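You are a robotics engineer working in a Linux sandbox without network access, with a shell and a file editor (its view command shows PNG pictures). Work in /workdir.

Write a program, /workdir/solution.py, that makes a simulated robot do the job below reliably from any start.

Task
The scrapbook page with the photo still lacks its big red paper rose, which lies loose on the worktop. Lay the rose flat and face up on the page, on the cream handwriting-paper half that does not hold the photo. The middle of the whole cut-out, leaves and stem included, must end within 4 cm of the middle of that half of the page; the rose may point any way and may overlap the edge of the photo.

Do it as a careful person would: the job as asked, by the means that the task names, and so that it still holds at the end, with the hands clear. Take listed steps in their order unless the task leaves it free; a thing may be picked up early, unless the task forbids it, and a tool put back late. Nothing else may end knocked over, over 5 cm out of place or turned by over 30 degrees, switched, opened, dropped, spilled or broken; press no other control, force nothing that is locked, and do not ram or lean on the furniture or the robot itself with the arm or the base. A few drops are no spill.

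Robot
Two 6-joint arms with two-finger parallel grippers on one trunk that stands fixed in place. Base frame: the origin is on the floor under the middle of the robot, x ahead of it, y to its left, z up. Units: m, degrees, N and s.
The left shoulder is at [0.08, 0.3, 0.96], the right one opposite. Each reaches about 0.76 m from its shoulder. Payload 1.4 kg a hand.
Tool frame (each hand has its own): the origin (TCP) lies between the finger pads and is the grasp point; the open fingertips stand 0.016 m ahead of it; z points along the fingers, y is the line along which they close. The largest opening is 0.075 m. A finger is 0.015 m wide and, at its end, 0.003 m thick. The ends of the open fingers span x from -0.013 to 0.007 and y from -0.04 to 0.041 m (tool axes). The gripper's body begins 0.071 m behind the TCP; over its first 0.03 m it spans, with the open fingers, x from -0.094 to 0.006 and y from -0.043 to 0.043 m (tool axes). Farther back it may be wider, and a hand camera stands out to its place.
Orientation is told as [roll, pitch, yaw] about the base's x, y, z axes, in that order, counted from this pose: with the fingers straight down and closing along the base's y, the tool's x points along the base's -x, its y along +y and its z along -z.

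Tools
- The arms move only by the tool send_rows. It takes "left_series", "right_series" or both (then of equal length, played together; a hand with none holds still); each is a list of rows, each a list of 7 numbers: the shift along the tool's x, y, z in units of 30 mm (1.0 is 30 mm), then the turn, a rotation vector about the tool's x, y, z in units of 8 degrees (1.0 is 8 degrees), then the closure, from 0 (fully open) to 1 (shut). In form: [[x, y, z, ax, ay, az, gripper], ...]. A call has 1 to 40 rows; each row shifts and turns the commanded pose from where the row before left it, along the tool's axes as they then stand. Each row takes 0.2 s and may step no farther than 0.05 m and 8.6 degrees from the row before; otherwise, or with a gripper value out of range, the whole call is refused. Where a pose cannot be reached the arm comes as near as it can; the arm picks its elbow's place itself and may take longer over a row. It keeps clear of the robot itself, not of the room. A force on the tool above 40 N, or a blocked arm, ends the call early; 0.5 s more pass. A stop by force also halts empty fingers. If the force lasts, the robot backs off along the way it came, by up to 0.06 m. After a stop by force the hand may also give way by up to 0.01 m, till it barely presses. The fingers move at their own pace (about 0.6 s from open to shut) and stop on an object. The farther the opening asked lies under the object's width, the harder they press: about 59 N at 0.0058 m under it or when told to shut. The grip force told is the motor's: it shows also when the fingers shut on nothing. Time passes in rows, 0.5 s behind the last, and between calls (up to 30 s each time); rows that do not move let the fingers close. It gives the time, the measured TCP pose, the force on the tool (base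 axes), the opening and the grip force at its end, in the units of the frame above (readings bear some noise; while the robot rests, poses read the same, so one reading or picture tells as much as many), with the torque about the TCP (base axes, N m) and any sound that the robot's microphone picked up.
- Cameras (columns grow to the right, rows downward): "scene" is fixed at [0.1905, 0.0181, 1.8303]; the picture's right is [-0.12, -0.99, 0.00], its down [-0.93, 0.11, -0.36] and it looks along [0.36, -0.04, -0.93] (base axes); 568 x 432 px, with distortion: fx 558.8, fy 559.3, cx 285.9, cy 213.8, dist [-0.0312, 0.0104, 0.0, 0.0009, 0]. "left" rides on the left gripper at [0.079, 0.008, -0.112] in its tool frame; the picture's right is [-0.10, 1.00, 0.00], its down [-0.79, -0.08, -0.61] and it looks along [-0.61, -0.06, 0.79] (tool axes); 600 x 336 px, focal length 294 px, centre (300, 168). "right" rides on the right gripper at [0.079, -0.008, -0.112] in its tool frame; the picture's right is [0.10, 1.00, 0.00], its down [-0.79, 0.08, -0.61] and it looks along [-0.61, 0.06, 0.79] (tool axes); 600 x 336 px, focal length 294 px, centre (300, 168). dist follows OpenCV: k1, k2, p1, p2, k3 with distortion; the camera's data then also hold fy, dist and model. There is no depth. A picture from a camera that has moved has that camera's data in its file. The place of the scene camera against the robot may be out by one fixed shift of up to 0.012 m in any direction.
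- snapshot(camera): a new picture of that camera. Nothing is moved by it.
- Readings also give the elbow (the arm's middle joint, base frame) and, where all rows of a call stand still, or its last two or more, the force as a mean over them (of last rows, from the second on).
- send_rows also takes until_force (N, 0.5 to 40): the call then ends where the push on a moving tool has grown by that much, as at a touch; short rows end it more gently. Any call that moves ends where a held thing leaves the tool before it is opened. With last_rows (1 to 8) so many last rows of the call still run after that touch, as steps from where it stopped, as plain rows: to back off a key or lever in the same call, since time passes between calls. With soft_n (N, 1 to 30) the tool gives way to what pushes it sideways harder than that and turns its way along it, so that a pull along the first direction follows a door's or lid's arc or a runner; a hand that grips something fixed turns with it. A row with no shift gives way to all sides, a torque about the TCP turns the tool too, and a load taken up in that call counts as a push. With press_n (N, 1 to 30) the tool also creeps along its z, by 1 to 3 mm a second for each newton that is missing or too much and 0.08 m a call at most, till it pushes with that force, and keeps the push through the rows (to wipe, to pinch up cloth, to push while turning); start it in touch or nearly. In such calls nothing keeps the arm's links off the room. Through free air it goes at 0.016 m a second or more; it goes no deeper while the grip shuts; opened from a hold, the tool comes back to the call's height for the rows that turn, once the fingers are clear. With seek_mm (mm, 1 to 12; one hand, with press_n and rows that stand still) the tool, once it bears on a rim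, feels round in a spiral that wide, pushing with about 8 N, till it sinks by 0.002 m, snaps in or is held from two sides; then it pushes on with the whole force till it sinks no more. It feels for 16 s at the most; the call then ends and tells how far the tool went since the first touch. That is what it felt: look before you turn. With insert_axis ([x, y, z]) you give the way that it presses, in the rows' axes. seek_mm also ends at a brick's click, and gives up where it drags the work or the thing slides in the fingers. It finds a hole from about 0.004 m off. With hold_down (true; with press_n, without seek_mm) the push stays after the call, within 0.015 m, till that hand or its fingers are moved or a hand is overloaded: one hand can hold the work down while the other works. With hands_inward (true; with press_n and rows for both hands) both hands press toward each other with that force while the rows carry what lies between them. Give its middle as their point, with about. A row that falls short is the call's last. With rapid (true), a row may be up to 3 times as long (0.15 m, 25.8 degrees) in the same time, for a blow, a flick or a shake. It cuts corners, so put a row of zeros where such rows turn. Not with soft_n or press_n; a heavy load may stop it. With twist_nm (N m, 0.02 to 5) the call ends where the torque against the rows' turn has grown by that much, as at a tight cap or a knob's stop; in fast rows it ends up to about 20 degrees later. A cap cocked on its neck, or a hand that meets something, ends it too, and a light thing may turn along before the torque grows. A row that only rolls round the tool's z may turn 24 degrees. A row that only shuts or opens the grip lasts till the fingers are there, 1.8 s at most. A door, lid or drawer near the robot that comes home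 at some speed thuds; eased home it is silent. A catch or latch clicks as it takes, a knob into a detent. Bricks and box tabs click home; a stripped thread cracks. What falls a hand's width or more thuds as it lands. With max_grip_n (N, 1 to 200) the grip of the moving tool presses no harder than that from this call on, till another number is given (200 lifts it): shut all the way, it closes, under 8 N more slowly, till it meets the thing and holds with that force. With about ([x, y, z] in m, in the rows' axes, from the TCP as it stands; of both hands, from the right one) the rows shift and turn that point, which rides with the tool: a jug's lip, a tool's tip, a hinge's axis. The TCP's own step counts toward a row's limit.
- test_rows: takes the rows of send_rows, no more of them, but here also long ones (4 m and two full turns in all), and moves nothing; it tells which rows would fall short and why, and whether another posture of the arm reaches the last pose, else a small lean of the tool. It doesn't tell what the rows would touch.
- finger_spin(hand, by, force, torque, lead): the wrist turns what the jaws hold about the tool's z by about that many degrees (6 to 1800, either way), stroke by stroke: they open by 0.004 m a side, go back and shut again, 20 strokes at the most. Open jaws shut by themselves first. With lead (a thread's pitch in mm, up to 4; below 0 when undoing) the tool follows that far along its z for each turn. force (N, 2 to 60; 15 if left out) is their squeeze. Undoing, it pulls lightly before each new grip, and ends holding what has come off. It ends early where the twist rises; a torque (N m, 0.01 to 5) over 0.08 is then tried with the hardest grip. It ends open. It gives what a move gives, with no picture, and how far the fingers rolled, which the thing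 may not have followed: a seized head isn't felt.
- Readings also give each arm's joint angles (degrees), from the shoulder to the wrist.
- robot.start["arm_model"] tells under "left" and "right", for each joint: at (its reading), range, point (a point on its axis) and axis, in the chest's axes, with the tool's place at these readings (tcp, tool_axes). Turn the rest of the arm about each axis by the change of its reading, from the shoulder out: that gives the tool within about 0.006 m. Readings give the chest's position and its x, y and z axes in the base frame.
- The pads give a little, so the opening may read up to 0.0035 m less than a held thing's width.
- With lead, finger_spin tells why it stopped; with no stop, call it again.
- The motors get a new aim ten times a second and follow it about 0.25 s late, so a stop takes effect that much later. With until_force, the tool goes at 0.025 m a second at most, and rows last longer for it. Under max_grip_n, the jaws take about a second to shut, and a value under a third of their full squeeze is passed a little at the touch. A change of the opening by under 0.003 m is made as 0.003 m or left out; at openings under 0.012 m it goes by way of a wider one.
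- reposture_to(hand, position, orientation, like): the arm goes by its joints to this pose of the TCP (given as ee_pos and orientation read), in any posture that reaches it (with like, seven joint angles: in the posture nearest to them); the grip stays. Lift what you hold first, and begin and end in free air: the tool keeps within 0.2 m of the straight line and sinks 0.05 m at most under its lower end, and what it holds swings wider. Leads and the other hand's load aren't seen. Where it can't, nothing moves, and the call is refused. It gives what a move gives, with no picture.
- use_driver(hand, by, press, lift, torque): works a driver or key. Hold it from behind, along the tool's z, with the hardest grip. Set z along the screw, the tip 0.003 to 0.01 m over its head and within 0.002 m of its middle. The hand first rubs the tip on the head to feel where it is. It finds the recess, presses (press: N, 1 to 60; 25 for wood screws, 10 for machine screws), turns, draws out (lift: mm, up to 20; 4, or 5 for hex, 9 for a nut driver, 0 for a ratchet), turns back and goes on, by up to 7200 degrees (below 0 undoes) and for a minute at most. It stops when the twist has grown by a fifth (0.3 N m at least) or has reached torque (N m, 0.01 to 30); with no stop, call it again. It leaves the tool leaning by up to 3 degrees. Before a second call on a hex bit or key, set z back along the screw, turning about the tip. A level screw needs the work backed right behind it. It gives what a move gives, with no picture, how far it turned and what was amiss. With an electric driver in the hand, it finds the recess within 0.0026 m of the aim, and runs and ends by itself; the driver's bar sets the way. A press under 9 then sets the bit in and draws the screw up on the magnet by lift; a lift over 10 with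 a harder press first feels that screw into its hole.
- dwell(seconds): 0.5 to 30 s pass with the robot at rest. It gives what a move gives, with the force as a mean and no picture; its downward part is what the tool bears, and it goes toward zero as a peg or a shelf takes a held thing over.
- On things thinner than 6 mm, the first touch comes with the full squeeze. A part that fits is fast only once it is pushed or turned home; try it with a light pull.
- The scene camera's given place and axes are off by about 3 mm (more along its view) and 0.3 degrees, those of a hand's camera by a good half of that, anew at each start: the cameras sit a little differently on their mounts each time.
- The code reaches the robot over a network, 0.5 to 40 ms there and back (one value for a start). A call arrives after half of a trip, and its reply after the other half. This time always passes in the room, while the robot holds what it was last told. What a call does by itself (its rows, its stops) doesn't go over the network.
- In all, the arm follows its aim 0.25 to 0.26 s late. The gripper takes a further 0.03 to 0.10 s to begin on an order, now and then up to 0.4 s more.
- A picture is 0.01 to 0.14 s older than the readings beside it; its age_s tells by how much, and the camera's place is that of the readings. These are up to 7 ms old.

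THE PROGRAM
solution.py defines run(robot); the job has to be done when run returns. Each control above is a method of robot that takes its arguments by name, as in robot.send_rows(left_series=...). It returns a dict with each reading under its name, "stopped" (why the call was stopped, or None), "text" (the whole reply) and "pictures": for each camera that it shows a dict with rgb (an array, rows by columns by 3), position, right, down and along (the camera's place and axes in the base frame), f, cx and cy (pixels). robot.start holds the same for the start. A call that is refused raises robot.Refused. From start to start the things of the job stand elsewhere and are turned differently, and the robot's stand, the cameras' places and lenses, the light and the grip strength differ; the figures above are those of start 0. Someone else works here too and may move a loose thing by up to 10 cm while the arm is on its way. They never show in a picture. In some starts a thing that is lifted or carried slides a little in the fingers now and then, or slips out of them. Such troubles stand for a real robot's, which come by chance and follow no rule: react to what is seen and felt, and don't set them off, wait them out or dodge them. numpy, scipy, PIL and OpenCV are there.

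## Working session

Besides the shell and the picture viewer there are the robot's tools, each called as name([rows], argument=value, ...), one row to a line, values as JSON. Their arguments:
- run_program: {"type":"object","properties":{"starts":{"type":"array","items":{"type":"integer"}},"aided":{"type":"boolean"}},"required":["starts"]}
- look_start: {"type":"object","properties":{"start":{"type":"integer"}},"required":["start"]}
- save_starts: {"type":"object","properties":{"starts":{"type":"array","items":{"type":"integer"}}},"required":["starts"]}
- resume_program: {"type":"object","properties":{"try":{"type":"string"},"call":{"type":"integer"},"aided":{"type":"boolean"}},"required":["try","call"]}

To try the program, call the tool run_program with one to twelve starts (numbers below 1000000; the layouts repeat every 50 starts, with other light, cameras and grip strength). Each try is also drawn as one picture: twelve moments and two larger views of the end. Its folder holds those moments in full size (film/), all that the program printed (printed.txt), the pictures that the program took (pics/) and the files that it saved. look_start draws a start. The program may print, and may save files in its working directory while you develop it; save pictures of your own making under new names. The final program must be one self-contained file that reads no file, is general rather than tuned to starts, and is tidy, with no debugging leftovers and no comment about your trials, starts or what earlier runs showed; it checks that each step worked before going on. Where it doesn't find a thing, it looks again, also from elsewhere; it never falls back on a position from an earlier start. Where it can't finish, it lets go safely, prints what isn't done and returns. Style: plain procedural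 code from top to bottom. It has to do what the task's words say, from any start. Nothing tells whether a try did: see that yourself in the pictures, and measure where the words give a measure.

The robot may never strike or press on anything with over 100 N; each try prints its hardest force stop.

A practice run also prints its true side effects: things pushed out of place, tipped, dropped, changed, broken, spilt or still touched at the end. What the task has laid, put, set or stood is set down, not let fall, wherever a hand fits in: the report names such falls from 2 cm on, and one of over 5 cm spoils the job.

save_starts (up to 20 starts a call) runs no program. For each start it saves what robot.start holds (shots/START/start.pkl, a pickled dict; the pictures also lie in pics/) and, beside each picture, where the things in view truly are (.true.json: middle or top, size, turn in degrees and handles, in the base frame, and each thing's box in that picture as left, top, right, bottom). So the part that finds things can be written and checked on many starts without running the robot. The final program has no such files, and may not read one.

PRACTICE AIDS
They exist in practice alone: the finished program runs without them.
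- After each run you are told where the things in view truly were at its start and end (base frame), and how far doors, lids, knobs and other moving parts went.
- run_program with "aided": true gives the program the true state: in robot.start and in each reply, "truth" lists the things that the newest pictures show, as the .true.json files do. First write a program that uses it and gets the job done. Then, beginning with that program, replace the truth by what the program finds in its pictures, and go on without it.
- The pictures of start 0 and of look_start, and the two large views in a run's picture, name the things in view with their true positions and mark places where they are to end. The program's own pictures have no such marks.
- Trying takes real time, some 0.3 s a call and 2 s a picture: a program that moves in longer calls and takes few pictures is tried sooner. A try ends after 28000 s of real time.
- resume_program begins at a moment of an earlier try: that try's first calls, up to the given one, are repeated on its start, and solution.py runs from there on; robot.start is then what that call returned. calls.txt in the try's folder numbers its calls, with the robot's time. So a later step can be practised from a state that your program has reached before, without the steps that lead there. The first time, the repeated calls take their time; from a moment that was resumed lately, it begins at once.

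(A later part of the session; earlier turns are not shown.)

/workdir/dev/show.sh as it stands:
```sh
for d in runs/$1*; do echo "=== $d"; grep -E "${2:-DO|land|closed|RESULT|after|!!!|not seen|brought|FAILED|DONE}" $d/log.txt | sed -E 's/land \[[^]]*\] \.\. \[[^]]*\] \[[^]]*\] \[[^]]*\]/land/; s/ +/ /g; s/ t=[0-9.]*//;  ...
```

View /workdir/start0/pics/000_scene.png

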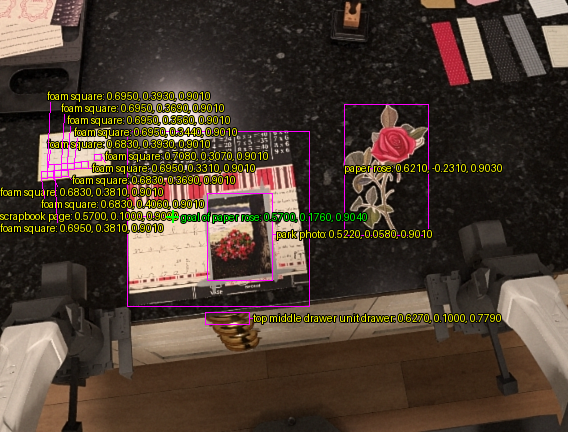

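run_program(starts=[3,10,16,19,22,28,31,37], aided=true)

```text
start 3: the program ran to its end; ended at 87 s after 69 calls; force stops 0; side effects: none; picture: runs/020_start3/film.png
truly, at the start (base frame, m): paper rose middle [0.5, -0.385, 0.903], turned 81.0 degrees; scrapbook page middle [0.57, 0.05, 0.9], turned -90.0 degrees; park photo middle [0.522, 0.008, 0.901], turned -90.0 degrees; top right drawer unit drawer middle [0.627, -0.55, 0.779], slid to 0.0 (shut 0.0, open 0.475); foam square middle [0.683, 0.319, 0.901], turned -90.0 degrees; foam square middle [0.683, 0.331, 0.901], turned -90.0 degrees; foam square middle [0.683, 0.343, 0.901], turned -90.0 degrees; foam square middle [0.683, 0.356, 0.901], turned -90.0 degrees; foam square middle [0.695, 0.306, 0.901], turned -90.0 degrees; foam square middle [0.695, 0.294, 0.901], turned -90.0 degrees; foam square middle [0.695, 0.319, 0.901], turned -90.0 degrees; foam square middle [0.695, 0.281, 0.901], turned -90.0 degrees; foam square middle [0.695, 0.331, 0.901], turned -90.0 degrees; foam square middle [0.695, 0.343, 0.901], turned -90.0 degrees; foam square middle [0.695, 0.356, 0.901], turned -90.0 degrees; foam square middle [0.708, 0.306, 0.901], turned -90.0 degrees
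truly, at the end (base frame, m): paper rose middle [0.563, 0.131, 0.904], turned -141.0 degrees; scrapbook page middle [0.57, 0.05, 0.9], turned -90.0 degrees; top right drawer unit drawer middle [0.627, -0.55, 0.779], slid to 0.0 (shut 0.0, open 0.475); foam square middle [0.683, 0.356, 0.901], turned -90.0 degrees; top left drawer unit drawer middle [0.627, 0.65, 0.779], slid to 0.0 (shut 0.0, open 0.475); foam square middle [0.683, 0.343, 0.901], turned -90.0 degrees; foam square middle [0.695, 0.356, 0.901], turned -90.0 degrees; foam square middle [0.683, 0.331, 0.901], turned -90.0 degrees; foam square middle [0.695, 0.343, 0.901], turned -90.0 degrees; foam square middle [0.683, 0.319, 0.901], turned -90.0 degrees; foam square middle [0.695, 0.331, 0.901], turned -90.0 degrees; foam square middle [0.708, 0.356, 0.901], turned -90.0 degrees; foam square middle [0.708, 0.343, 0.901], turned -90.0 degrees; foam square middle [0.695, 0.319, 0.901], turned -90.0 degrees; foam square middle [0.708, 0.331, 0.901], turned -90.0 degrees; foam square middle [0.72, 0.356, 0.901], turned -90.0 degrees
truly, parts that move: top right drawer unit drawer slides from 0 (shut) to 475 (open) mm: 0 at the start, 0 to 0 on the way, 0 at the end; top left drawer unit drawer slides from 0 (shut) to 475 (open) mm: 0 at the start, 0 to 0 on the way, 0 at the end; second right drawer unit drawer slides from 0 (shut) to 475 (open) mm: 0 at the start, 0 to 0 on the way, 0 at the end; top middle drawer unit drawer slides from 0 (shut) to 475 (open) mm: 0 at the start, 0 to 0 on the way, 0 at the end; second middle drawer unit drawer slides from 0 (shut) to 475 (open) mm: 0 at the start, 0 to 0 on the way, 0 at the end
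Done: the rose lies 5 mm from the middle of the page's free half.

start 10: the program ran to its end; ended at 84 s after 66 calls; force stops 0; side effects: none; picture: runs/020_start10/film.png
truly, at the start (base frame, m): paper rose middle [0.577, -0.32, 0.903], turned 167.0 degrees; scrapbook page middle [0.62, 0.05, 0.9], turned -90.0 degrees; park photo middle [0.572, 0.008, 0.901], turned -90.0 degrees; foam square liner middle [0.77, 0.3, 0.9], turned -90.0 degrees; top middle drawer unit drawer middle [0.677, 0.05, 0.779], slid to 0.0 (shut 0.0, open 0.475); top right drawer unit drawer middle [0.677, -0.55, 0.779], slid to 0.0 (shut 0.0, open 0.475)
truly, at the end (base frame, m): paper rose middle [0.632, 0.121, 0.903], turned -51.0 degrees; scrapbook page middle [0.622, 0.047, 0.9], turned -90.0 degrees; top right drawer unit drawer middle [0.677, -0.55, 0.779], slid to 0.0 (shut 0.0, open 0.475); top left drawer unit drawer middle [0.677, 0.65, 0.779], slid to 0.0 (shut 0.0, open 0.475)
truly, parts that move: top middle drawer unit drawer slides from 0 (shut) to 475 (open) mm: 0 at the start, 0 to 0 on the way, 0 at the end; top right drawer unit drawer slides from 0 (shut) to 475 (open) mm: 0 at the start, 0 to 0 on the way, 0 at the end; top left drawer unit drawer slides from 0 (shut) to 475 (open) mm: 0 at the start, 0 to 0 on the way, 0 at the end; second right drawer unit drawer slides from 0 (shut) to 475 (open) mm: 0 at the start, 0 to 0 on the way, 0 at the end; second middle drawer unit drawer slides from 0 (shut) to 475 (open) mm: 0 at the start, 0 to 0 on the way, 0 at the end
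Done: the rose lies 12 mm from the middle of the page's free half.

start 16: the program ran to its end; ended at 97 s after 71 calls; force stops 0; side effects: none; picture: runs/020_start16/film.png
truly, at the start (base frame, m): paper rose middle [0.504, -0.274, 0.903], turned 34.0 degrees; scrapbook page middle [0.52, 0.05, 0.9], turned -90.0 degrees; park photo middle [0.472, 0.008, 0.901], turned -90.0 degrees; top right drawer unit drawer middle [0.577, -0.55, 0.779], slid to 0.0 (shut 0.0, open 0.475); foam square middle [0.633, 0.319, 0.901], turned -90.0 degrees; foam square middle [0.633, 0.331, 0.901], turned -90.0 degrees; foam square middle [0.645, 0.281, 0.901], turned -90.0 degrees; foam square middle [0.645, 0.294, 0.901], turned -90.0 degrees; foam square middle [0.645, 0.306, 0.901], turned -90.0 degrees; foam square middle [0.645, 0.319, 0.901], turned -90.0 degrees; top middle drawer unit drawer middle [0.577, 0.05, 0.779], slid to 0.0 (shut 0.0, open 0.475); foam square middle [0.645, 0.331, 0.901], turned -90.0 degrees; foam square middle [0.658, 0.257, 0.901], turned -90.0 degrees; foam square middle [0.658, 0.269, 0.901], turned -90.0 degrees; foam square middle [0.658, 0.281, 0.901], turned -90.0 degrees; foam square middle [0.658, 0.294, 0.901], turned -90.0 degrees
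truly, at the end (base frame, m): paper rose middle [0.515, 0.131, 0.904], turned -145.0 degrees; scrapbook page middle [0.52, 0.05, 0.9], turned -90.0 degrees; top right drawer unit drawer middle [0.577, -0.55, 0.779], slid to 0.0 (shut 0.0, open 0.475); foam square middle [0.633, 0.331, 0.901], turned -90.0 degrees; foam square middle [0.633, 0.319, 0.901], turned -90.0 degrees; foam square middle [0.645, 0.331, 0.901], turned -90.0 degrees; foam square middle [0.645, 0.319, 0.901], turned -90.0 degrees; foam square middle [0.658, 0.331, 0.901], turned -90.0 degrees; foam square middle [0.645, 0.306, 0.901], turned -90.0 degrees; foam square middle [0.658, 0.319, 0.901], turned -90.0 degrees; foam square middle [0.67, 0.331, 0.901], turned -90.0 degrees; foam square middle [0.645, 0.294, 0.901], turned -90.0 degrees; foam square middle [0.658, 0.306, 0.901], turned -90.0 degrees; foam square middle [0.67, 0.319, 0.901], turned -90.0 degrees; foam square middle [0.645, 0.281, 0.901], turned -90.0 degrees; foam square middle [0.658, 0.294, 0.901], turned -90.0 degrees
truly, parts that move: top right drawer unit drawer slides from 0 (shut) to 475 (open) mm: 0 at the start, 0 to 0 on the way, 0 at the end; top middle drawer unit drawer slides from 0 (shut) to 475 (open) mm: 0 at the start, 0 to 0 on the way, 0 at the end; top left drawer unit drawer slides from 0 (shut) to 475 (open) mm: 0 at the start, 0 to 0 on the way, 0 at the end; second right drawer unit drawer slides from 0 (shut) to 475 (open) mm: 0 at the start, 0 to 0 on the way, 0 at the end; second middle drawer unit drawer slides from 0 (shut) to 475 (open) mm: 0 at the start, 0 to 0 on the way, 0 at the end
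Done: the rose lies 4 mm from the middle of the page's free half.

start 19: the program ran to its end; ended at 100 s after 82 calls; force stops 0; side effects: none; picture: runs/020_start19/film.png
truly, at the start (base frame, m): paper rose middle [0.593, -0.26, 0.903], turned -25.0 degrees; scrapbook page middle [0.62, 0.1, 0.9], turned -90.0 degrees; park photo middle [0.572, 0.058, 0.901], turned -90.0 degrees; foam square middle [0.733, 0.369, 0.901], turned -90.0 degrees; foam square middle [0.733, 0.381, 0.901], turned -90.0 degrees; foam square middle [0.733, 0.393, 0.901], turned -90.0 degrees; foam square middle [0.745, 0.331, 0.901], turned -90.0 degrees; foam square middle [0.745, 0.344, 0.901], turned -90.0 degrees; foam square middle [0.733, 0.406, 0.901], turned -90.0 degrees; foam square middle [0.745, 0.356, 0.901], turned -90.0 degrees; foam square middle [0.745, 0.369, 0.901], turned -90.0 degrees; foam square middle [0.745, 0.381, 0.901], turned -90.0 degrees; top right drawer unit drawer middle [0.677, -0.5, 0.779], slid to 0.0 (shut 0.0, open 0.475); top middle drawer unit drawer middle [0.677, 0.1, 0.779], slid to 0.0 (shut 0.0, open 0.475); foam square middle [0.758, 0.307, 0.901], turned -90.0 degrees; foam square middle [0.758, 0.319, 0.901], turned -90.0 degrees
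truly, at the end (base frame, m): paper rose middle [0.614, 0.17, 0.903], turned -49.0 degrees; scrapbook page middle [0.621, 0.104, 0.9], turned -90.0 degrees; top right drawer unit drawer middle [0.677, -0.5, 0.779], slid to 0.0 (shut 0.0, open 0.475); foam square middle [0.733, 0.406, 0.901], turned -90.0 degrees; foam square middle [0.733, 0.393, 0.901], turned -90.0 degrees; foam square middle [0.733, 0.381, 0.901], turned -90.0 degrees; foam square middle [0.733, 0.369, 0.901], turned -90.0 degrees; foam square middle [0.745, 0.406, 0.901], turned -90.0 degrees; foam square middle [0.745, 0.381, 0.901], turned -90.0 degrees; foam square middle [0.745, 0.369, 0.901], turned -90.0 degrees; foam square middle [0.758, 0.406, 0.901], turned -90.0 degrees; foam square middle [0.758, 0.393, 0.901], turned -90.0 degrees; foam square middle [0.745, 0.356, 0.901], turned -90.0 degrees; top left drawer unit drawer middle [0.677, 0.7, 0.779], slid to 0.0 (shut 0.0, open 0.475); foam square middle [0.758, 0.381, 0.901], turned -90.0 degrees; foam square middle [0.745, 0.344, 0.901], turned -90.0 degrees
truly, parts that move: top right drawer unit drawer slides from 0 (shut) to 475 (open) mm: 0 at the start, 0 to 0 on the way, 0 at the end; top middle drawer unit drawer slides from 0 (shut) to 475 (open) mm: 0 at the start, 0 to 0 on the way, 0 at the end; second right drawer unit drawer slides from 0 (shut) to 475 (open) mm: 0 at the start, 0 to 0 on the way, 0 at the end; top left drawer unit drawer slides from 0 (shut) to 475 (open) mm: 0 at the start, 0 to 0 on the way, 0 at the end; second middle drawer unit drawer slides from 0 (shut) to 475 (open) mm: 0 at the start, 0 to 0 on the way, 0 at the end
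The right hand missed or lost the rose at its stem; looking again.
Done: the rose lies 9 mm from the middle of the page's free half.

start 22: the program ran to its end; ended at 182 s after 114 calls; force stops 0; side effects: none; picture: runs/020_start22/film.png
truly, at the start (base frame, m): paper rose middle [0.58, -0.26, 0.903], turned 52.0 degrees; scrapbook page middle [0.57, 0.1, 0.9], turned -90.0 degrees; park photo middle [0.522, 0.058, 0.901], turned -90.0 degrees; foam square middle [0.683, 0.369, 0.901], turned -90.0 degrees; foam square middle [0.683, 0.381, 0.901], turned -90.0 degrees; foam square middle [0.683, 0.393, 0.901], turned -90.0 degrees; foam square middle [0.695, 0.331, 0.901], turned -90.0 degrees; foam square middle [0.683, 0.406, 0.901], turned -90.0 degrees; foam square middle [0.695, 0.344, 0.901], turned -90.0 degrees; top middle drawer unit drawer middle [0.627, 0.1, 0.779], slid to 0.0 (shut 0.0, open 0.475); foam square middle [0.695, 0.356, 0.901], turned -90.0 degrees; foam square middle [0.695, 0.369, 0.901], turned -90.0 degrees; top right drawer unit drawer middle [0.627, -0.5, 0.779], slid to 0.0 (shut 0.0, open 0.475); foam square middle [0.695, 0.381, 0.901], turned -90.0 degrees; foam square middle [0.695, 0.393, 0.901], turned -90.0 degrees; foam square middle [0.708, 0.307, 0.901], turned -90.0 degrees
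truly, at the end (base frame, m): paper rose middle [0.621, -0.225, 0.903], turned 52.0 degrees; scrapbook page middle [0.57, 0.1, 0.9], turned -90.0 degrees; foam square middle [0.683, 0.406, 0.901], turned -90.0 degrees; foam square middle [0.683, 0.393, 0.901], turned -90.0 degrees; top right drawer unit drawer middle [0.627, -0.5, 0.779], slid to 0.0 (shut 0.0, open 0.475); foam square middle [0.683, 0.381, 0.901], turned -90.0 degrees; foam square middle [0.695, 0.406, 0.901], turned -90.0 degrees; foam square middle [0.683, 0.369, 0.901], turned -90.0 degrees; foam square middle [0.695, 0.393, 0.901], turned -90.0 degrees; foam square middle [0.695, 0.381, 0.901], turned -90.0 degrees; foam square middle [0.708, 0.406, 0.901], turned -90.0 degrees; foam square middle [0.695, 0.369, 0.901], turned -90.0 degrees; foam square middle [0.708, 0.393, 0.901], turned -90.0 degrees; foam square middle [0.695, 0.356, 0.901], turned -90.0 degrees; foam square middle [0.708, 0.381, 0.901], turned -90.0 degrees; foam square middle [0.695, 0.344, 0.901], turned -90.0 degrees
truly, parts that move: top middle drawer unit drawer slides from 0 (shut) to 475 (open) mm: 0 at the start, 0 to 0 on the way, 0 at the end; top right drawer unit drawer slides from 0 (shut) to 475 (open) mm: 0 at the start, 0 to 0 on the way, 0 at the end; second right drawer unit drawer slides from 0 (shut) to 475 (open) mm: 0 at the start, 0 to 0 on the way, 0 at the end
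The right hand missed or lost the rose at its stem from above; looking again.
The right hand missed or lost the rose at its stem from above; looking again.
The right hand missed or lost the rose at its stem from above; looking again.
The right hand missed or lost the rose at its stem from above; looking again.
The right hand missed or lost the rose at its stem from above; looking again.
The right hand missed or lost the rose at its stem from above; looking again.
The right hand missed or lost the rose at its stem from above; looking again.
The right hand missed or lost the rose at its stem from above; looking again.
The right hand missed or lost the rose at its stem from above; looking again.
The right hand missed or lost the rose at its stem from above; looking again.
The right hand missed or lost the rose at its stem from above; looking again.
The right hand missed or lost the rose at its stem from above; looking again.
The right hand missed or lost the rose at its stem from above; looking again.
The right hand missed or lost the rose at its stem from above; looking again.
The right hand missed or lost the rose at its stem from above; looking again.
Not done: the rose is 402 mm from its place, and no hand gets it there.

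start 28: the program ran to its end; ended at 223 s after 169 calls; force stops 0; side effects: none; picture: runs/020_start28/film.png
truly, at the start (base frame, m): paper rose middle [0.586, -0.258, 0.903], turned 131.0 degrees; scrapbook page middle [0.62, 0.1, 0.9], turned -90.0 degrees; park photo middle [0.572, 0.058, 0.901], turned -90.0 degrees; foam square middle [0.733, 0.369, 0.901], turned -90.0 degrees; foam square middle [0.733, 0.381, 0.901], turned -90.0 degrees; foam square middle [0.733, 0.393, 0.901], turned -90.0 degrees; foam square middle [0.745, 0.331, 0.901], turned -90.0 degrees; foam square middle [0.745, 0.344, 0.901], turned -90.0 degrees; foam square middle [0.733, 0.406, 0.901], turned -90.0 degrees; foam square middle [0.745, 0.356, 0.901], turned -90.0 degrees; foam square middle [0.745, 0.369, 0.901], turned -90.0 degrees; foam square middle [0.745, 0.381, 0.901], turned -90.0 degrees; foam square middle [0.745, 0.393, 0.901], turned -90.0 degrees; foam square middle [0.758, 0.307, 0.901], turned -90.0 degrees; foam square middle [0.758, 0.319, 0.901], turned -90.0 degrees; top middle drawer unit drawer middle [0.677, 0.1, 0.779], slid to 0.0 (shut 0.0, open 0.475)
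truly, at the end (base frame, m): paper rose middle [0.619, 0.178, 0.904], turned -123.0 degrees; scrapbook page middle [0.62, 0.1, 0.9], turned -90.0 degrees; foam square middle [0.733, 0.406, 0.901], turned -90.0 degrees; foam square middle [0.733, 0.393, 0.901], turned -90.0 degrees; foam square middle [0.733, 0.381, 0.901], turned -90.0 degrees; top right drawer unit drawer middle [0.677, -0.5, 0.779], slid to 0.0 (shut 0.0, open 0.475); foam square middle [0.733, 0.369, 0.901], turned -90.0 degrees; foam square middle [0.745, 0.406, 0.901], turned -90.0 degrees; foam square middle [0.745, 0.393, 0.901], turned -90.0 degrees; foam square middle [0.745, 0.381, 0.901], turned -90.0 degrees; foam square middle [0.745, 0.369, 0.901], turned -90.0 degrees; foam square middle [0.758, 0.406, 0.901], turned -90.0 degrees; foam square middle [0.758, 0.393, 0.901], turned -90.0 degrees; foam square middle [0.745, 0.356, 0.901], turned -90.0 degrees; foam square middle [0.758, 0.381, 0.901], turned -90.0 degrees; foam square middle [0.745, 0.344, 0.901], turned -90.0 degrees
truly, parts that move: top middle drawer unit drawer slides from 0 (shut) to 475 (open) mm: 0 at the start, 0 to 0 on the way, 0 at the end; top right drawer unit drawer slides from 0 (shut) to 475 (open) mm: 0 at the start, 0 to 0 on the way, 0 at the end; second right drawer unit drawer slides from 0 (shut) to 475 (open) mm: 0 at the start, 0 to 0 on the way, 0 at the end; second middle drawer unit drawer slides from 0 (shut) to 475 (open) mm: 0 at the start, 0 to 0 on the way, 0 at the end
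A move ended early: stopped in row 21 (right hand): the held thing left the tool; the commanded pose is now the measured one
The right hand missed or lost the rose at its top leaf; looking again.
The left hand missed or lost the rose at its stem; looking again.
The right hand missed or lost the rose at its thorn from its tip; looking again.
A move ended early: stopped in row 4 (right hand): the held thing left the tool; the commanded pose is now the measured one
The right hand missed or lost the rose at its thorn from its tip; looking again.
The right hand missed or lost the rose at its top leaf; looking again.
The right hand missed or lost the rose at its top leaf; looking again.
A move ended early: stopped in row 9 (right hand): the held thing left the tool; the commanded pose is now the measured one
The right hand missed or lost the rose at its thorn from its tip; looking again.
Done: the rose lies 5 mm from the middle of the page's free half.

start 31: the program ran to its end; ended at 163 s after 110 calls; force stops 0; side effects: none; picture: runs/020_start31/film.png
truly, at the start (base frame, m): paper rose middle [0.634, -0.413, 0.903], turned 24.0 degrees; scrapbook page middle [0.62, 0.0, 0.9], turned -90.0 degrees; foam square middle [0.733, 0.293, 0.901], turned -90.0 degrees; foam square middle [0.733, 0.281, 0.901], turned -90.0 degrees; foam square middle [0.733, 0.269, 0.901], turned -90.0 degrees; foam square middle [0.745, 0.269, 0.901], turned -90.0 degrees; foam square middle [0.745, 0.256, 0.901], turned -90.0 degrees; foam square middle [0.745, 0.244, 0.901], turned -90.0 degrees; foam square middle [0.745, 0.231, 0.901], turned -90.0 degrees; foam square middle [0.758, 0.256, 0.901], turned -90.0 degrees; foam square middle [0.758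, 0.244, 0.901], turned -90.0 degrees; foam square middle [0.758, 0.231, 0.901], turned -90.0 degrees; foam square middle [0.758, 0.219, 0.901], turned -90.0 degrees; foam square middle [0.758, 0.207, 0.901], turned -90.0 degrees; foam square liner middle [0.77, 0.25, 0.9], turned -90.0 degrees; foam square middle [0.77, 0.231, 0.901], turned -90.0 degrees
truly, at the end (base frame, m): paper rose middle [0.634, -0.413, 0.903], turned 24.0 degrees; scrapbook page middle [0.62, 0.0, 0.9], turned -90.0 degrees; top right drawer unit drawer middle [0.677, -0.6, 0.779], slid to 0.0 (shut 0.0, open 0.475); top left drawer unit drawer middle [0.677, 0.6, 0.779], slid to 0.0 (shut 0.0, open 0.475)
truly, parts that move: top left drawer unit drawer slides from 0 (shut) to 475 (open) mm: 0 at the start, 0 to 0 on the way, 0 at the end; top right drawer unit drawer slides from 0 (shut) to 475 (open) mm: 0 at the start, 0 to 0 on the way, 0 at the end; second right drawer unit drawer slides from 0 (shut) to 475 (open) mm: 0 at the start, 0 to 0 on the way, 0 at the end
The right hand missed or lost the rose at its stem from above; looking again.
The right hand missed or lost the rose at its stem from above; looking again.
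The right hand missed or lost the rose at its stem from above; looking again.
The right hand missed or lost the rose at its stem from above; looking again.
The right hand missed or lost the rose at its stem from above; looking again.
The right hand missed or lost the rose at its stem from above; looking again.
The right hand missed or lost the rose at its stem from above; looking again.
The right hand missed or lost the rose at its stem from above; looking again.
The right hand missed or lost the rose at its stem from above; looking again.
The right hand missed or lost the rose at its stem from above; looking again.
The right hand missed or lost the rose at its stem from above; looking again.
The right hand missed or lost the rose at its stem from above; looking again.
The right hand missed or lost the rose at its stem from above; looking again.
The right hand missed or lost the rose at its stem from above; looking again.
The right hand missed or lost the rose at its stem from above; looking again.
Not done: the rose is 484 mm from its place, and no hand gets it there.

start 37: the program ran to its end; ended at 114 s after 96 calls; force stops 0; side effects: none; picture: runs/020_start37/film.png
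truly, at the start (base frame, m): paper rose middle [0.618, -0.366, 0.903], turned 37.0 degrees; scrapbook page middle [0.62, 0.05, 0.9], turned -90.0 degrees; foam square middle [0.733, 0.319, 0.901], turned -90.0 degrees; foam square middle [0.733, 0.331, 0.901], turned -90.0 degrees; foam square middle [0.733, 0.343, 0.901], turned -90.0 degrees; park photo middle [0.572, 0.008, 0.901], turned -90.0 degrees; foam square middle [0.733, 0.356, 0.901], turned -90.0 degrees; foam square middle [0.745, 0.294, 0.901], turned -90.0 degrees; foam square middle [0.745, 0.306, 0.901], turned -90.0 degrees; foam square middle [0.745, 0.281, 0.901], turned -90.0 degrees; foam square middle [0.745, 0.319, 0.901], turned -90.0 degrees; foam square middle [0.745, 0.331, 0.901], turned -90.0 degrees; foam square middle [0.745, 0.343, 0.901], turned -90.0 degrees; foam square middle [0.745, 0.356, 0.901], turned -90.0 degrees; foam square middle [0.758, 0.294, 0.901], turned -90.0 degrees; foam square middle [0.758, 0.306, 0.901], turned -90.0 degrees
truly, at the end (base frame, m): paper rose middle [0.618, 0.134, 0.903], turned -48.0 degrees; scrapbook page middle [0.615, 0.052, 0.9], turned -90.0 degrees; top right drawer unit drawer middle [0.677, -0.55, 0.779], slid to 0.0 (shut 0.0, open 0.475); top left drawer unit drawer middle [0.677, 0.65, 0.779], slid to 0.0 (shut 0.0, open 0.475); foam square middle [0.733, 0.356, 0.901], turned -90.0 degrees; foam square middle [0.733, 0.343, 0.901], turned -90.0 degrees; foam square middle [0.733, 0.331, 0.901], turned -90.0 degrees; foam square middle [0.745, 0.356, 0.901], turned -90.0 degrees; foam square middle [0.733, 0.319, 0.901], turned -90.0 degrees; foam square middle [0.745, 0.343, 0.901], turned -90.0 degrees; foam square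 middle [0.745, 0.331, 0.901], turned -90.0 degrees; foam square middle [0.758, 0.356, 0.901], turned -90.0 degrees
truly, parts that move: top right drawer unit drawer slides from 0 (shut) to 475 (open) mm: 0 at the start, 0 to 0 on the way, 0 at the end; top left drawer unit drawer slides from 0 (shut) to 475 (open) mm: 0 at the start, 0 to 0 on the way, 0 at the end; second right drawer unit drawer slides from 0 (shut) to 475 (open) mm: 0 at the start, 0 to 0 on the way, 0 at the end; top middle drawer unit drawer slides from 0 (shut) to 475 (open) mm: 0 at the start, 0 to 0 on the way, 0 at the end; second middle drawer unit drawer slides from 0 (shut) to 475 (open) mm: 0 at the start, 0 to 0 on the way, 0 at the end
Done: the rose lies 12 mm from the middle of the page's free half.
```

```bash
cd /workdir; sh dev/show.sh 020 'DO|closed|!!!|not seen|over goal|FAILED|DONE|land' 150
```

```text
=== runs/020_start10
DO right top leaf heading 36.9 to [525.5 -311. ] -165.0 False
 land [-0.0, 0.4, 1.3, 8.8] [1.7, -2.3, 4.3]
 closed 30.2 [0.2 2. 0.7]
 land [0.2, -0.5, 5.0, 12.6] [6.1, -5.8, 6.3]
DO right stem heading -66.4 to [617.6 107.2] -50.0 True
 land [0.6, 0.1, 1.5, 10.0] [5.4, 3.8, 4.8]
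 closed 6.4 [0. -0.9 1. ]
 over goal [7.1 27.9] -3.9 [(0.46, 1.0), (0.47, 1.0), (0.45, 1.0), (0.24, 1.0)] T[0.616, 0.095, 0.919] -52.0 tilt 2
 land [5.3, -1.3, 9.6, 17.9] [5.3, 3.7, 4.4]
DONE 11.6 moves 2
=== runs/020_start16
DO right stem from above heading -45.5 to [427.4 -242.1] -175.0 False
 land [0.9, 0.1, 0.1, 10.1] [1.8, 1.0, 4.9]
 closed 6.5 [1.6 0.1 0.2]
 land [1.3, -1.0, 0.2, 8.6] [5.3, -1.3, 5.0]
DO left stem heading -76.2 to [514.4 142.1] -145.0 True
 land [-0.2, -0.4, 1.3, 16.3] [5.2, -3.7, 7.6]
 closed 6.5 [1.6 0.5 1.4]
 over goal [5.7 -13.9] -0.1 [(0.63, 1.0)] T[0.508, 0.141, 0.933] -146.0 tilt 2
 land [2.7, 2.2, -6.7, 8.9] [1.2, 0.4, 3.2]
DONE 4.4 moves 2
=== runs/020_start19
DO right stem heading 75.3 to [529.4 -200.2] -140.0 False
 FAILED 28.5 T[0.666, -0.193, 0.903] -26.0 tilt 0
DO right left leaves heading 12.3 to [592.7 -206.3] -55.0 False
 land [0.9, -0.0, -2.3, 12.7] [1.7, -1.0, 5.6]
 closed 53.1 [1.8 0.5 -2.4]
 land [0.9, 1.7, -2.7, 9.6] [-0.6, 0.4, 4.8]
DO right stem heading 46.4 to [618.2 174.3] -50.0 True
 land [0.7, -1.4, -1.4, 11.1] [1.0, -2.1, 7.5]
 closed 6.7 [4.3 -2.6 -1.3]
 over goal [-6.7 -2.7] 1.9 [(0.58, 1.0), (0.58, 1.0), (0.55, 1.0), (0.2, 1.0)] T[0.62, 0.168, 0.932] -49.0 tilt 1
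 land [4.4, -0.1, 1.4, 7.9] [7.4, 4.7, 3.8]
DONE 8.7 moves 3
=== runs/020_start22
DO right stem from above heading -27.4 to [474.8 -224.5] -15.0 False
 FAILED 26.4 T[0.621, -0.225, 0.903] 52.0 tilt 0
DO right stem from above heading -27.6 to [474.7 -224.5] -15.0 False
 FAILED 26.4 T[0.621, -0.225, 0.903] 52.0 tilt 0
DO right stem from above heading -27.6 to [474.8 -224.5] -15.0 False
 FAILED 26.4 T[0.621, -0.225, 0.903] 52.0 tilt 0
DO right stem from above heading -27.6 to [474.7 -224.5] -15.0 False
 FAILED 26.4 T[0.621, -0.225, 0.903] 52.0 tilt 0
DO right stem from above heading -27.6 to [474.7 -224.5] -15.0 False
 FAILED 26.4 T[0.621, -0.225, 0.903] 52.0 tilt 0
DO right stem from above heading -27.6 to [474.7 -224.5] -15.0 False
 FAILED 26.4 T[0.621, -0.225, 0.903] 52.0 tilt 0
DO right stem from above heading -27.6 to [474.7 -224.5] -15.0 False
 FAILED 26.4 T[0.621, -0.225, 0.903] 52.0 tilt 0
DO right stem from above heading -27.6 to [474.8 -224.5] -15.0 False
 FAILED 26.4 T[0.621, -0.225, 0.903] 52.0 tilt 0
DO right stem from above heading -27.6 to [474.7 -224.4] -15.0 False
 FAILED 26.4 T[0.621, -0.225, 0.903] 52.0 tilt 0
DO right stem from above heading -27.6 to [474.7 -224.5] -15.0 False
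 FAILED 26.4 T[0.621, -0.225, 0.903] 52.0 tilt 0
DO right stem from above heading -27.6 to [474.7 -224.5] -15.0 False
 FAILED 26.4 T[0.621, -0.225, 0.903] 52.0 tilt 0
DO right stem from above heading -27.6 to [474.7 -224.5] -15.0 False
 FAILED 26.4 T[0.621, -0.225, 0.903] 52.0 tilt 0
DO right stem from above heading -27.6 to [474.7 -224.5] -15.0 False
 FAILED 26.4 T[0.621, -0.225, 0.903] 52.0 tilt 0
DO right stem from above heading -27.6 to [474.7 -224.5] -15.0 False
 FAILED 26.4 T[0.621, -0.225, 0.903] 52.0 tilt 0
DO right stem from above heading -27.6 to [474.7 -224.5] -15.0 False
 FAILED 26.4 T[0.621, -0.225, 0.903] 52.0 tilt 0
=== runs/020_start28
DO right top leaf heading 0.8 to [530.6 -202.9] -160.0 False
 land [0.8, 0.5, -1.0, 11.5] [-2.9, 0.4, 6.4]
 closed 29.7 [3.5 0.6 -1.3]
!!! stopped stopped in row 21 (right hand): the held thing left the tool; 
 FAILED 0.8 T[0.542, -0.199, 0.903] -174.0 tilt 0
DO right top leaf heading 55.9 to [530.6 -202.9] -160.0 False
 land [-0.2, -0.5, 0.4, 10.4] [0.9, -1.3, 4.4]
 closed 29.7 [3.3 -0.9 0.4]
 land [-0.1, -1.7, -3.1, 11.3] [1.7, -1.1, 3.1]
DO left stem heading -61.6 to [618.1 180.2] -120.0 True
 FAILED 28.1 T[0.566, -0.299, 0.903] -162.0 tilt 0
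DO right thorn from its tip heading 33.5 to [529.9 -204.5] -140.0 False
 land [6.7, -4.7, 2.3, 17.3] [3.7, -0.8, 6.6]
 closed 0.0 [8.4 -1.3 2.7]
 FAILED 0.0 T[0.566, -0.299, 0.903] -162.0 tilt 0
DO right thorn from its tip heading 33.4 to [530. -204.5] -140.0 False
 land [0.5, 0.6, -0.3, 9.7] [-0.6, -1.5, 3.7]
 closed 4.1 [3.7 1.1 -0.2]
!!! stopped stopped in row 4 (right hand): the held thing left the tool; 
 FAILED 0.0 T[0.563, -0.299, 0.903] -167.0 tilt 0
DO right top leaf heading 62.7 to [530.6 -202.9] -160.0 False
 FAILED 45.9 T[0.563, -0.299, 0.903] -167.0 tilt 0
DO right top leaf heading 62.7 to [530.6 -202.9] -160.0 False
 FAILED 45.9 T[0.563, -0.299, 0.903] -167.0 tilt 0
DO right thorn from its tip heading 27.7 to [529.9 -204.4] -140.0 False
 land [8.3, -2.7, 2.1, 17.1] [-1.1, -0.4, 3.3]
 closed 4.3 [5. 1. -0.6]
!!! stopped stopped in row 9 (right hand): the held thing left the tool; 
 FAILED 0.0 T[0.516, -0.219, 0.903] -148.0 tilt 0
DO left stem heading -47.7 to [618.1 180.2] -120.0 True
 land [0.8, -0.6, 0.3, 8.8] [5.1, -3.8, 6.1]
 closed 6.5 [5.2 -1.4 0.1]
 over goal [9.6 -5. ] -2.9 [(0.52, 1.0), (0.47, 1.0), (0.52, 1.0), (0.23, 1.0)] T[0.602, 0.18, 0.924] -123.0 tilt 2
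 land [7.7, 2.4, 9.4, 16.8] [3.2, 0.2, 5.5]
DONE 4.7 moves 9
=== runs/020_start3
DO right top leaf heading -49.1 to [469.9 -253.4] -160.0 False
 land [0.7, 0.5, -2.6, 7.4] [-1.2, 0.6, 6.0]
 closed 30.0 [2. 1.2 -2.5]
 land [1.0, -1.7, 2.2, 8.5] [3.8, -3.3, 4.9]
DO left stem heading -60.5 to [558.6 131.2] -140.0 True
 land [0.6, 0.5, 1.6, 16.6] [3.4, -2.2, 7.0]
 closed 6.4 [2.5 0.2 1.4]
 over goal [11. -5.4] -0.5 [(0.51, 1.0), (0.51, 1.0), (0.27, 1.0), (0.24, 1.0)] T[0.551, 0.132, 0.927] -141.0 tilt 2
 land [1.5, 1.8, -1.2, 8.9] [0.3, -0.1, 2.2]
DONE 4.6 moves 2
=== runs/020_start31
DO right stem from above heading -55.3 to [540. -309.9] 5.0 False
 FAILED 26.3 T[0.634, -0.413, 0.903] 24.0 tilt 0
DO right stem from above heading -55.3 to [540. -309.9] 5.0 False
 FAILED 26.3 T[0.634, -0.413, 0.903] 24.0 tilt 0
DO right stem from above heading -55.3 to [540. -309.9] 5.0 False
 FAILED 26.3 T[0.634, -0.413, 0.903] 24.0 tilt 0
DO right stem from above heading -55.3 to [540. -309.9] 5.0 False
 FAILED 26.3 T[0.634, -0.413, 0.903] 24.0 tilt 0
DO right stem from above heading -55.3 to [540. -309.9] 5.0 False
 FAILED 26.3 T[0.634, -0.413, 0.903] 24.0 tilt 0
DO right stem from above heading -55.3 to [540. -309.9] 5.0 False
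 FAILED 26.3 T[0.634, -0.413, 0.903] 24.0 tilt 0
DO right stem from above heading -55.3 to [540. -309.9] 5.0 False
 FAILED 26.3 T[0.634, -0.413, 0.903] 24.0 tilt 0
DO right stem from above heading -55.3 to [540. -309.9] 5.0 False
 FAILED 26.3 T[0.634, -0.413, 0.903] 24.0 tilt 0
DO right stem from above heading -55.3 to [540. -309.9] 5.0 False
 FAILED 26.3 T[0.634, -0.413, 0.903] 24.0 tilt 0
DO right stem from above heading -55.3 to [540. -309.9] 5.0 False
 FAILED 26.3 T[0.634, -0.413, 0.903] 24.0 tilt 0
DO right stem from above heading -55.3 to [540. -309.9] 5.0 False
 FAILED 26.3 T[0.634, -0.413, 0.903] 24.0 tilt 0
DO right stem from above heading -55.3 to [540. -309.9] 5.0 False
 FAILED 26.3 T[0.634, -0.413, 0.903] 24.0 tilt 0
DO right stem from above heading -55.3 to [540. -309.9] 5.0 False
 FAILED 26.3 T[0.634, -0.413, 0.903] 24.0 tilt 0
DO right stem from above heading -55.3 to [540. -309.9] 5.0 False
 FAILED 26.3 T[0.634, -0.413, 0.903] 24.0 tilt 0
DO right stem from above heading -55.3 to [540. -309.9] 5.0 False
 FAILED 26.3 T[0.634, -0.413, 0.903] 24.0 tilt 0
=== runs/020_start37
DO right stem from above heading -42.5 to [529.6 -295.4] 10.0 False
 land [-0.5, 1.5, -0.5, 7.5] [6.5, -0.7, 4.5]
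 closed 6.5 [0.2 0.4 -0.6]
 land [2.3, 0.8, 1.1, 9.4] [3.9, -0.4, 3.5]
DO right left leaves heading 50.8 to [613.4 -335.7] -70.0 False
 land [0.6, -0.8, 0.2, 10.2] [1.1, -2.6, 4.5]
 closed 53.6 [0.7 1.4 -0.3]
 land [4.6, 2.7, 1.5, 10.7] [3.8, 1.0, 4.8]
DO right stem heading 33.3 to [612.5 129.6] -50.0 True
 land [0.3, 0.4, 0.4, 10.4] [1.2, -2.0, 6.7]
 closed 6.5 [0.8 0.2 0.3]
 over goal [7.7 -4.3] 2.4 [(0.54, 1.0), (0.54, 1.0), (0.21, 1.0), (0.17, 1.0)] T[0.614, 0.126, 0.925] -48.0 tilt 1
 land [7.2, -1.8, 5.2, 16.2] [4.2, 3.7, 3.8]
DONE 11.8 moves 3
```

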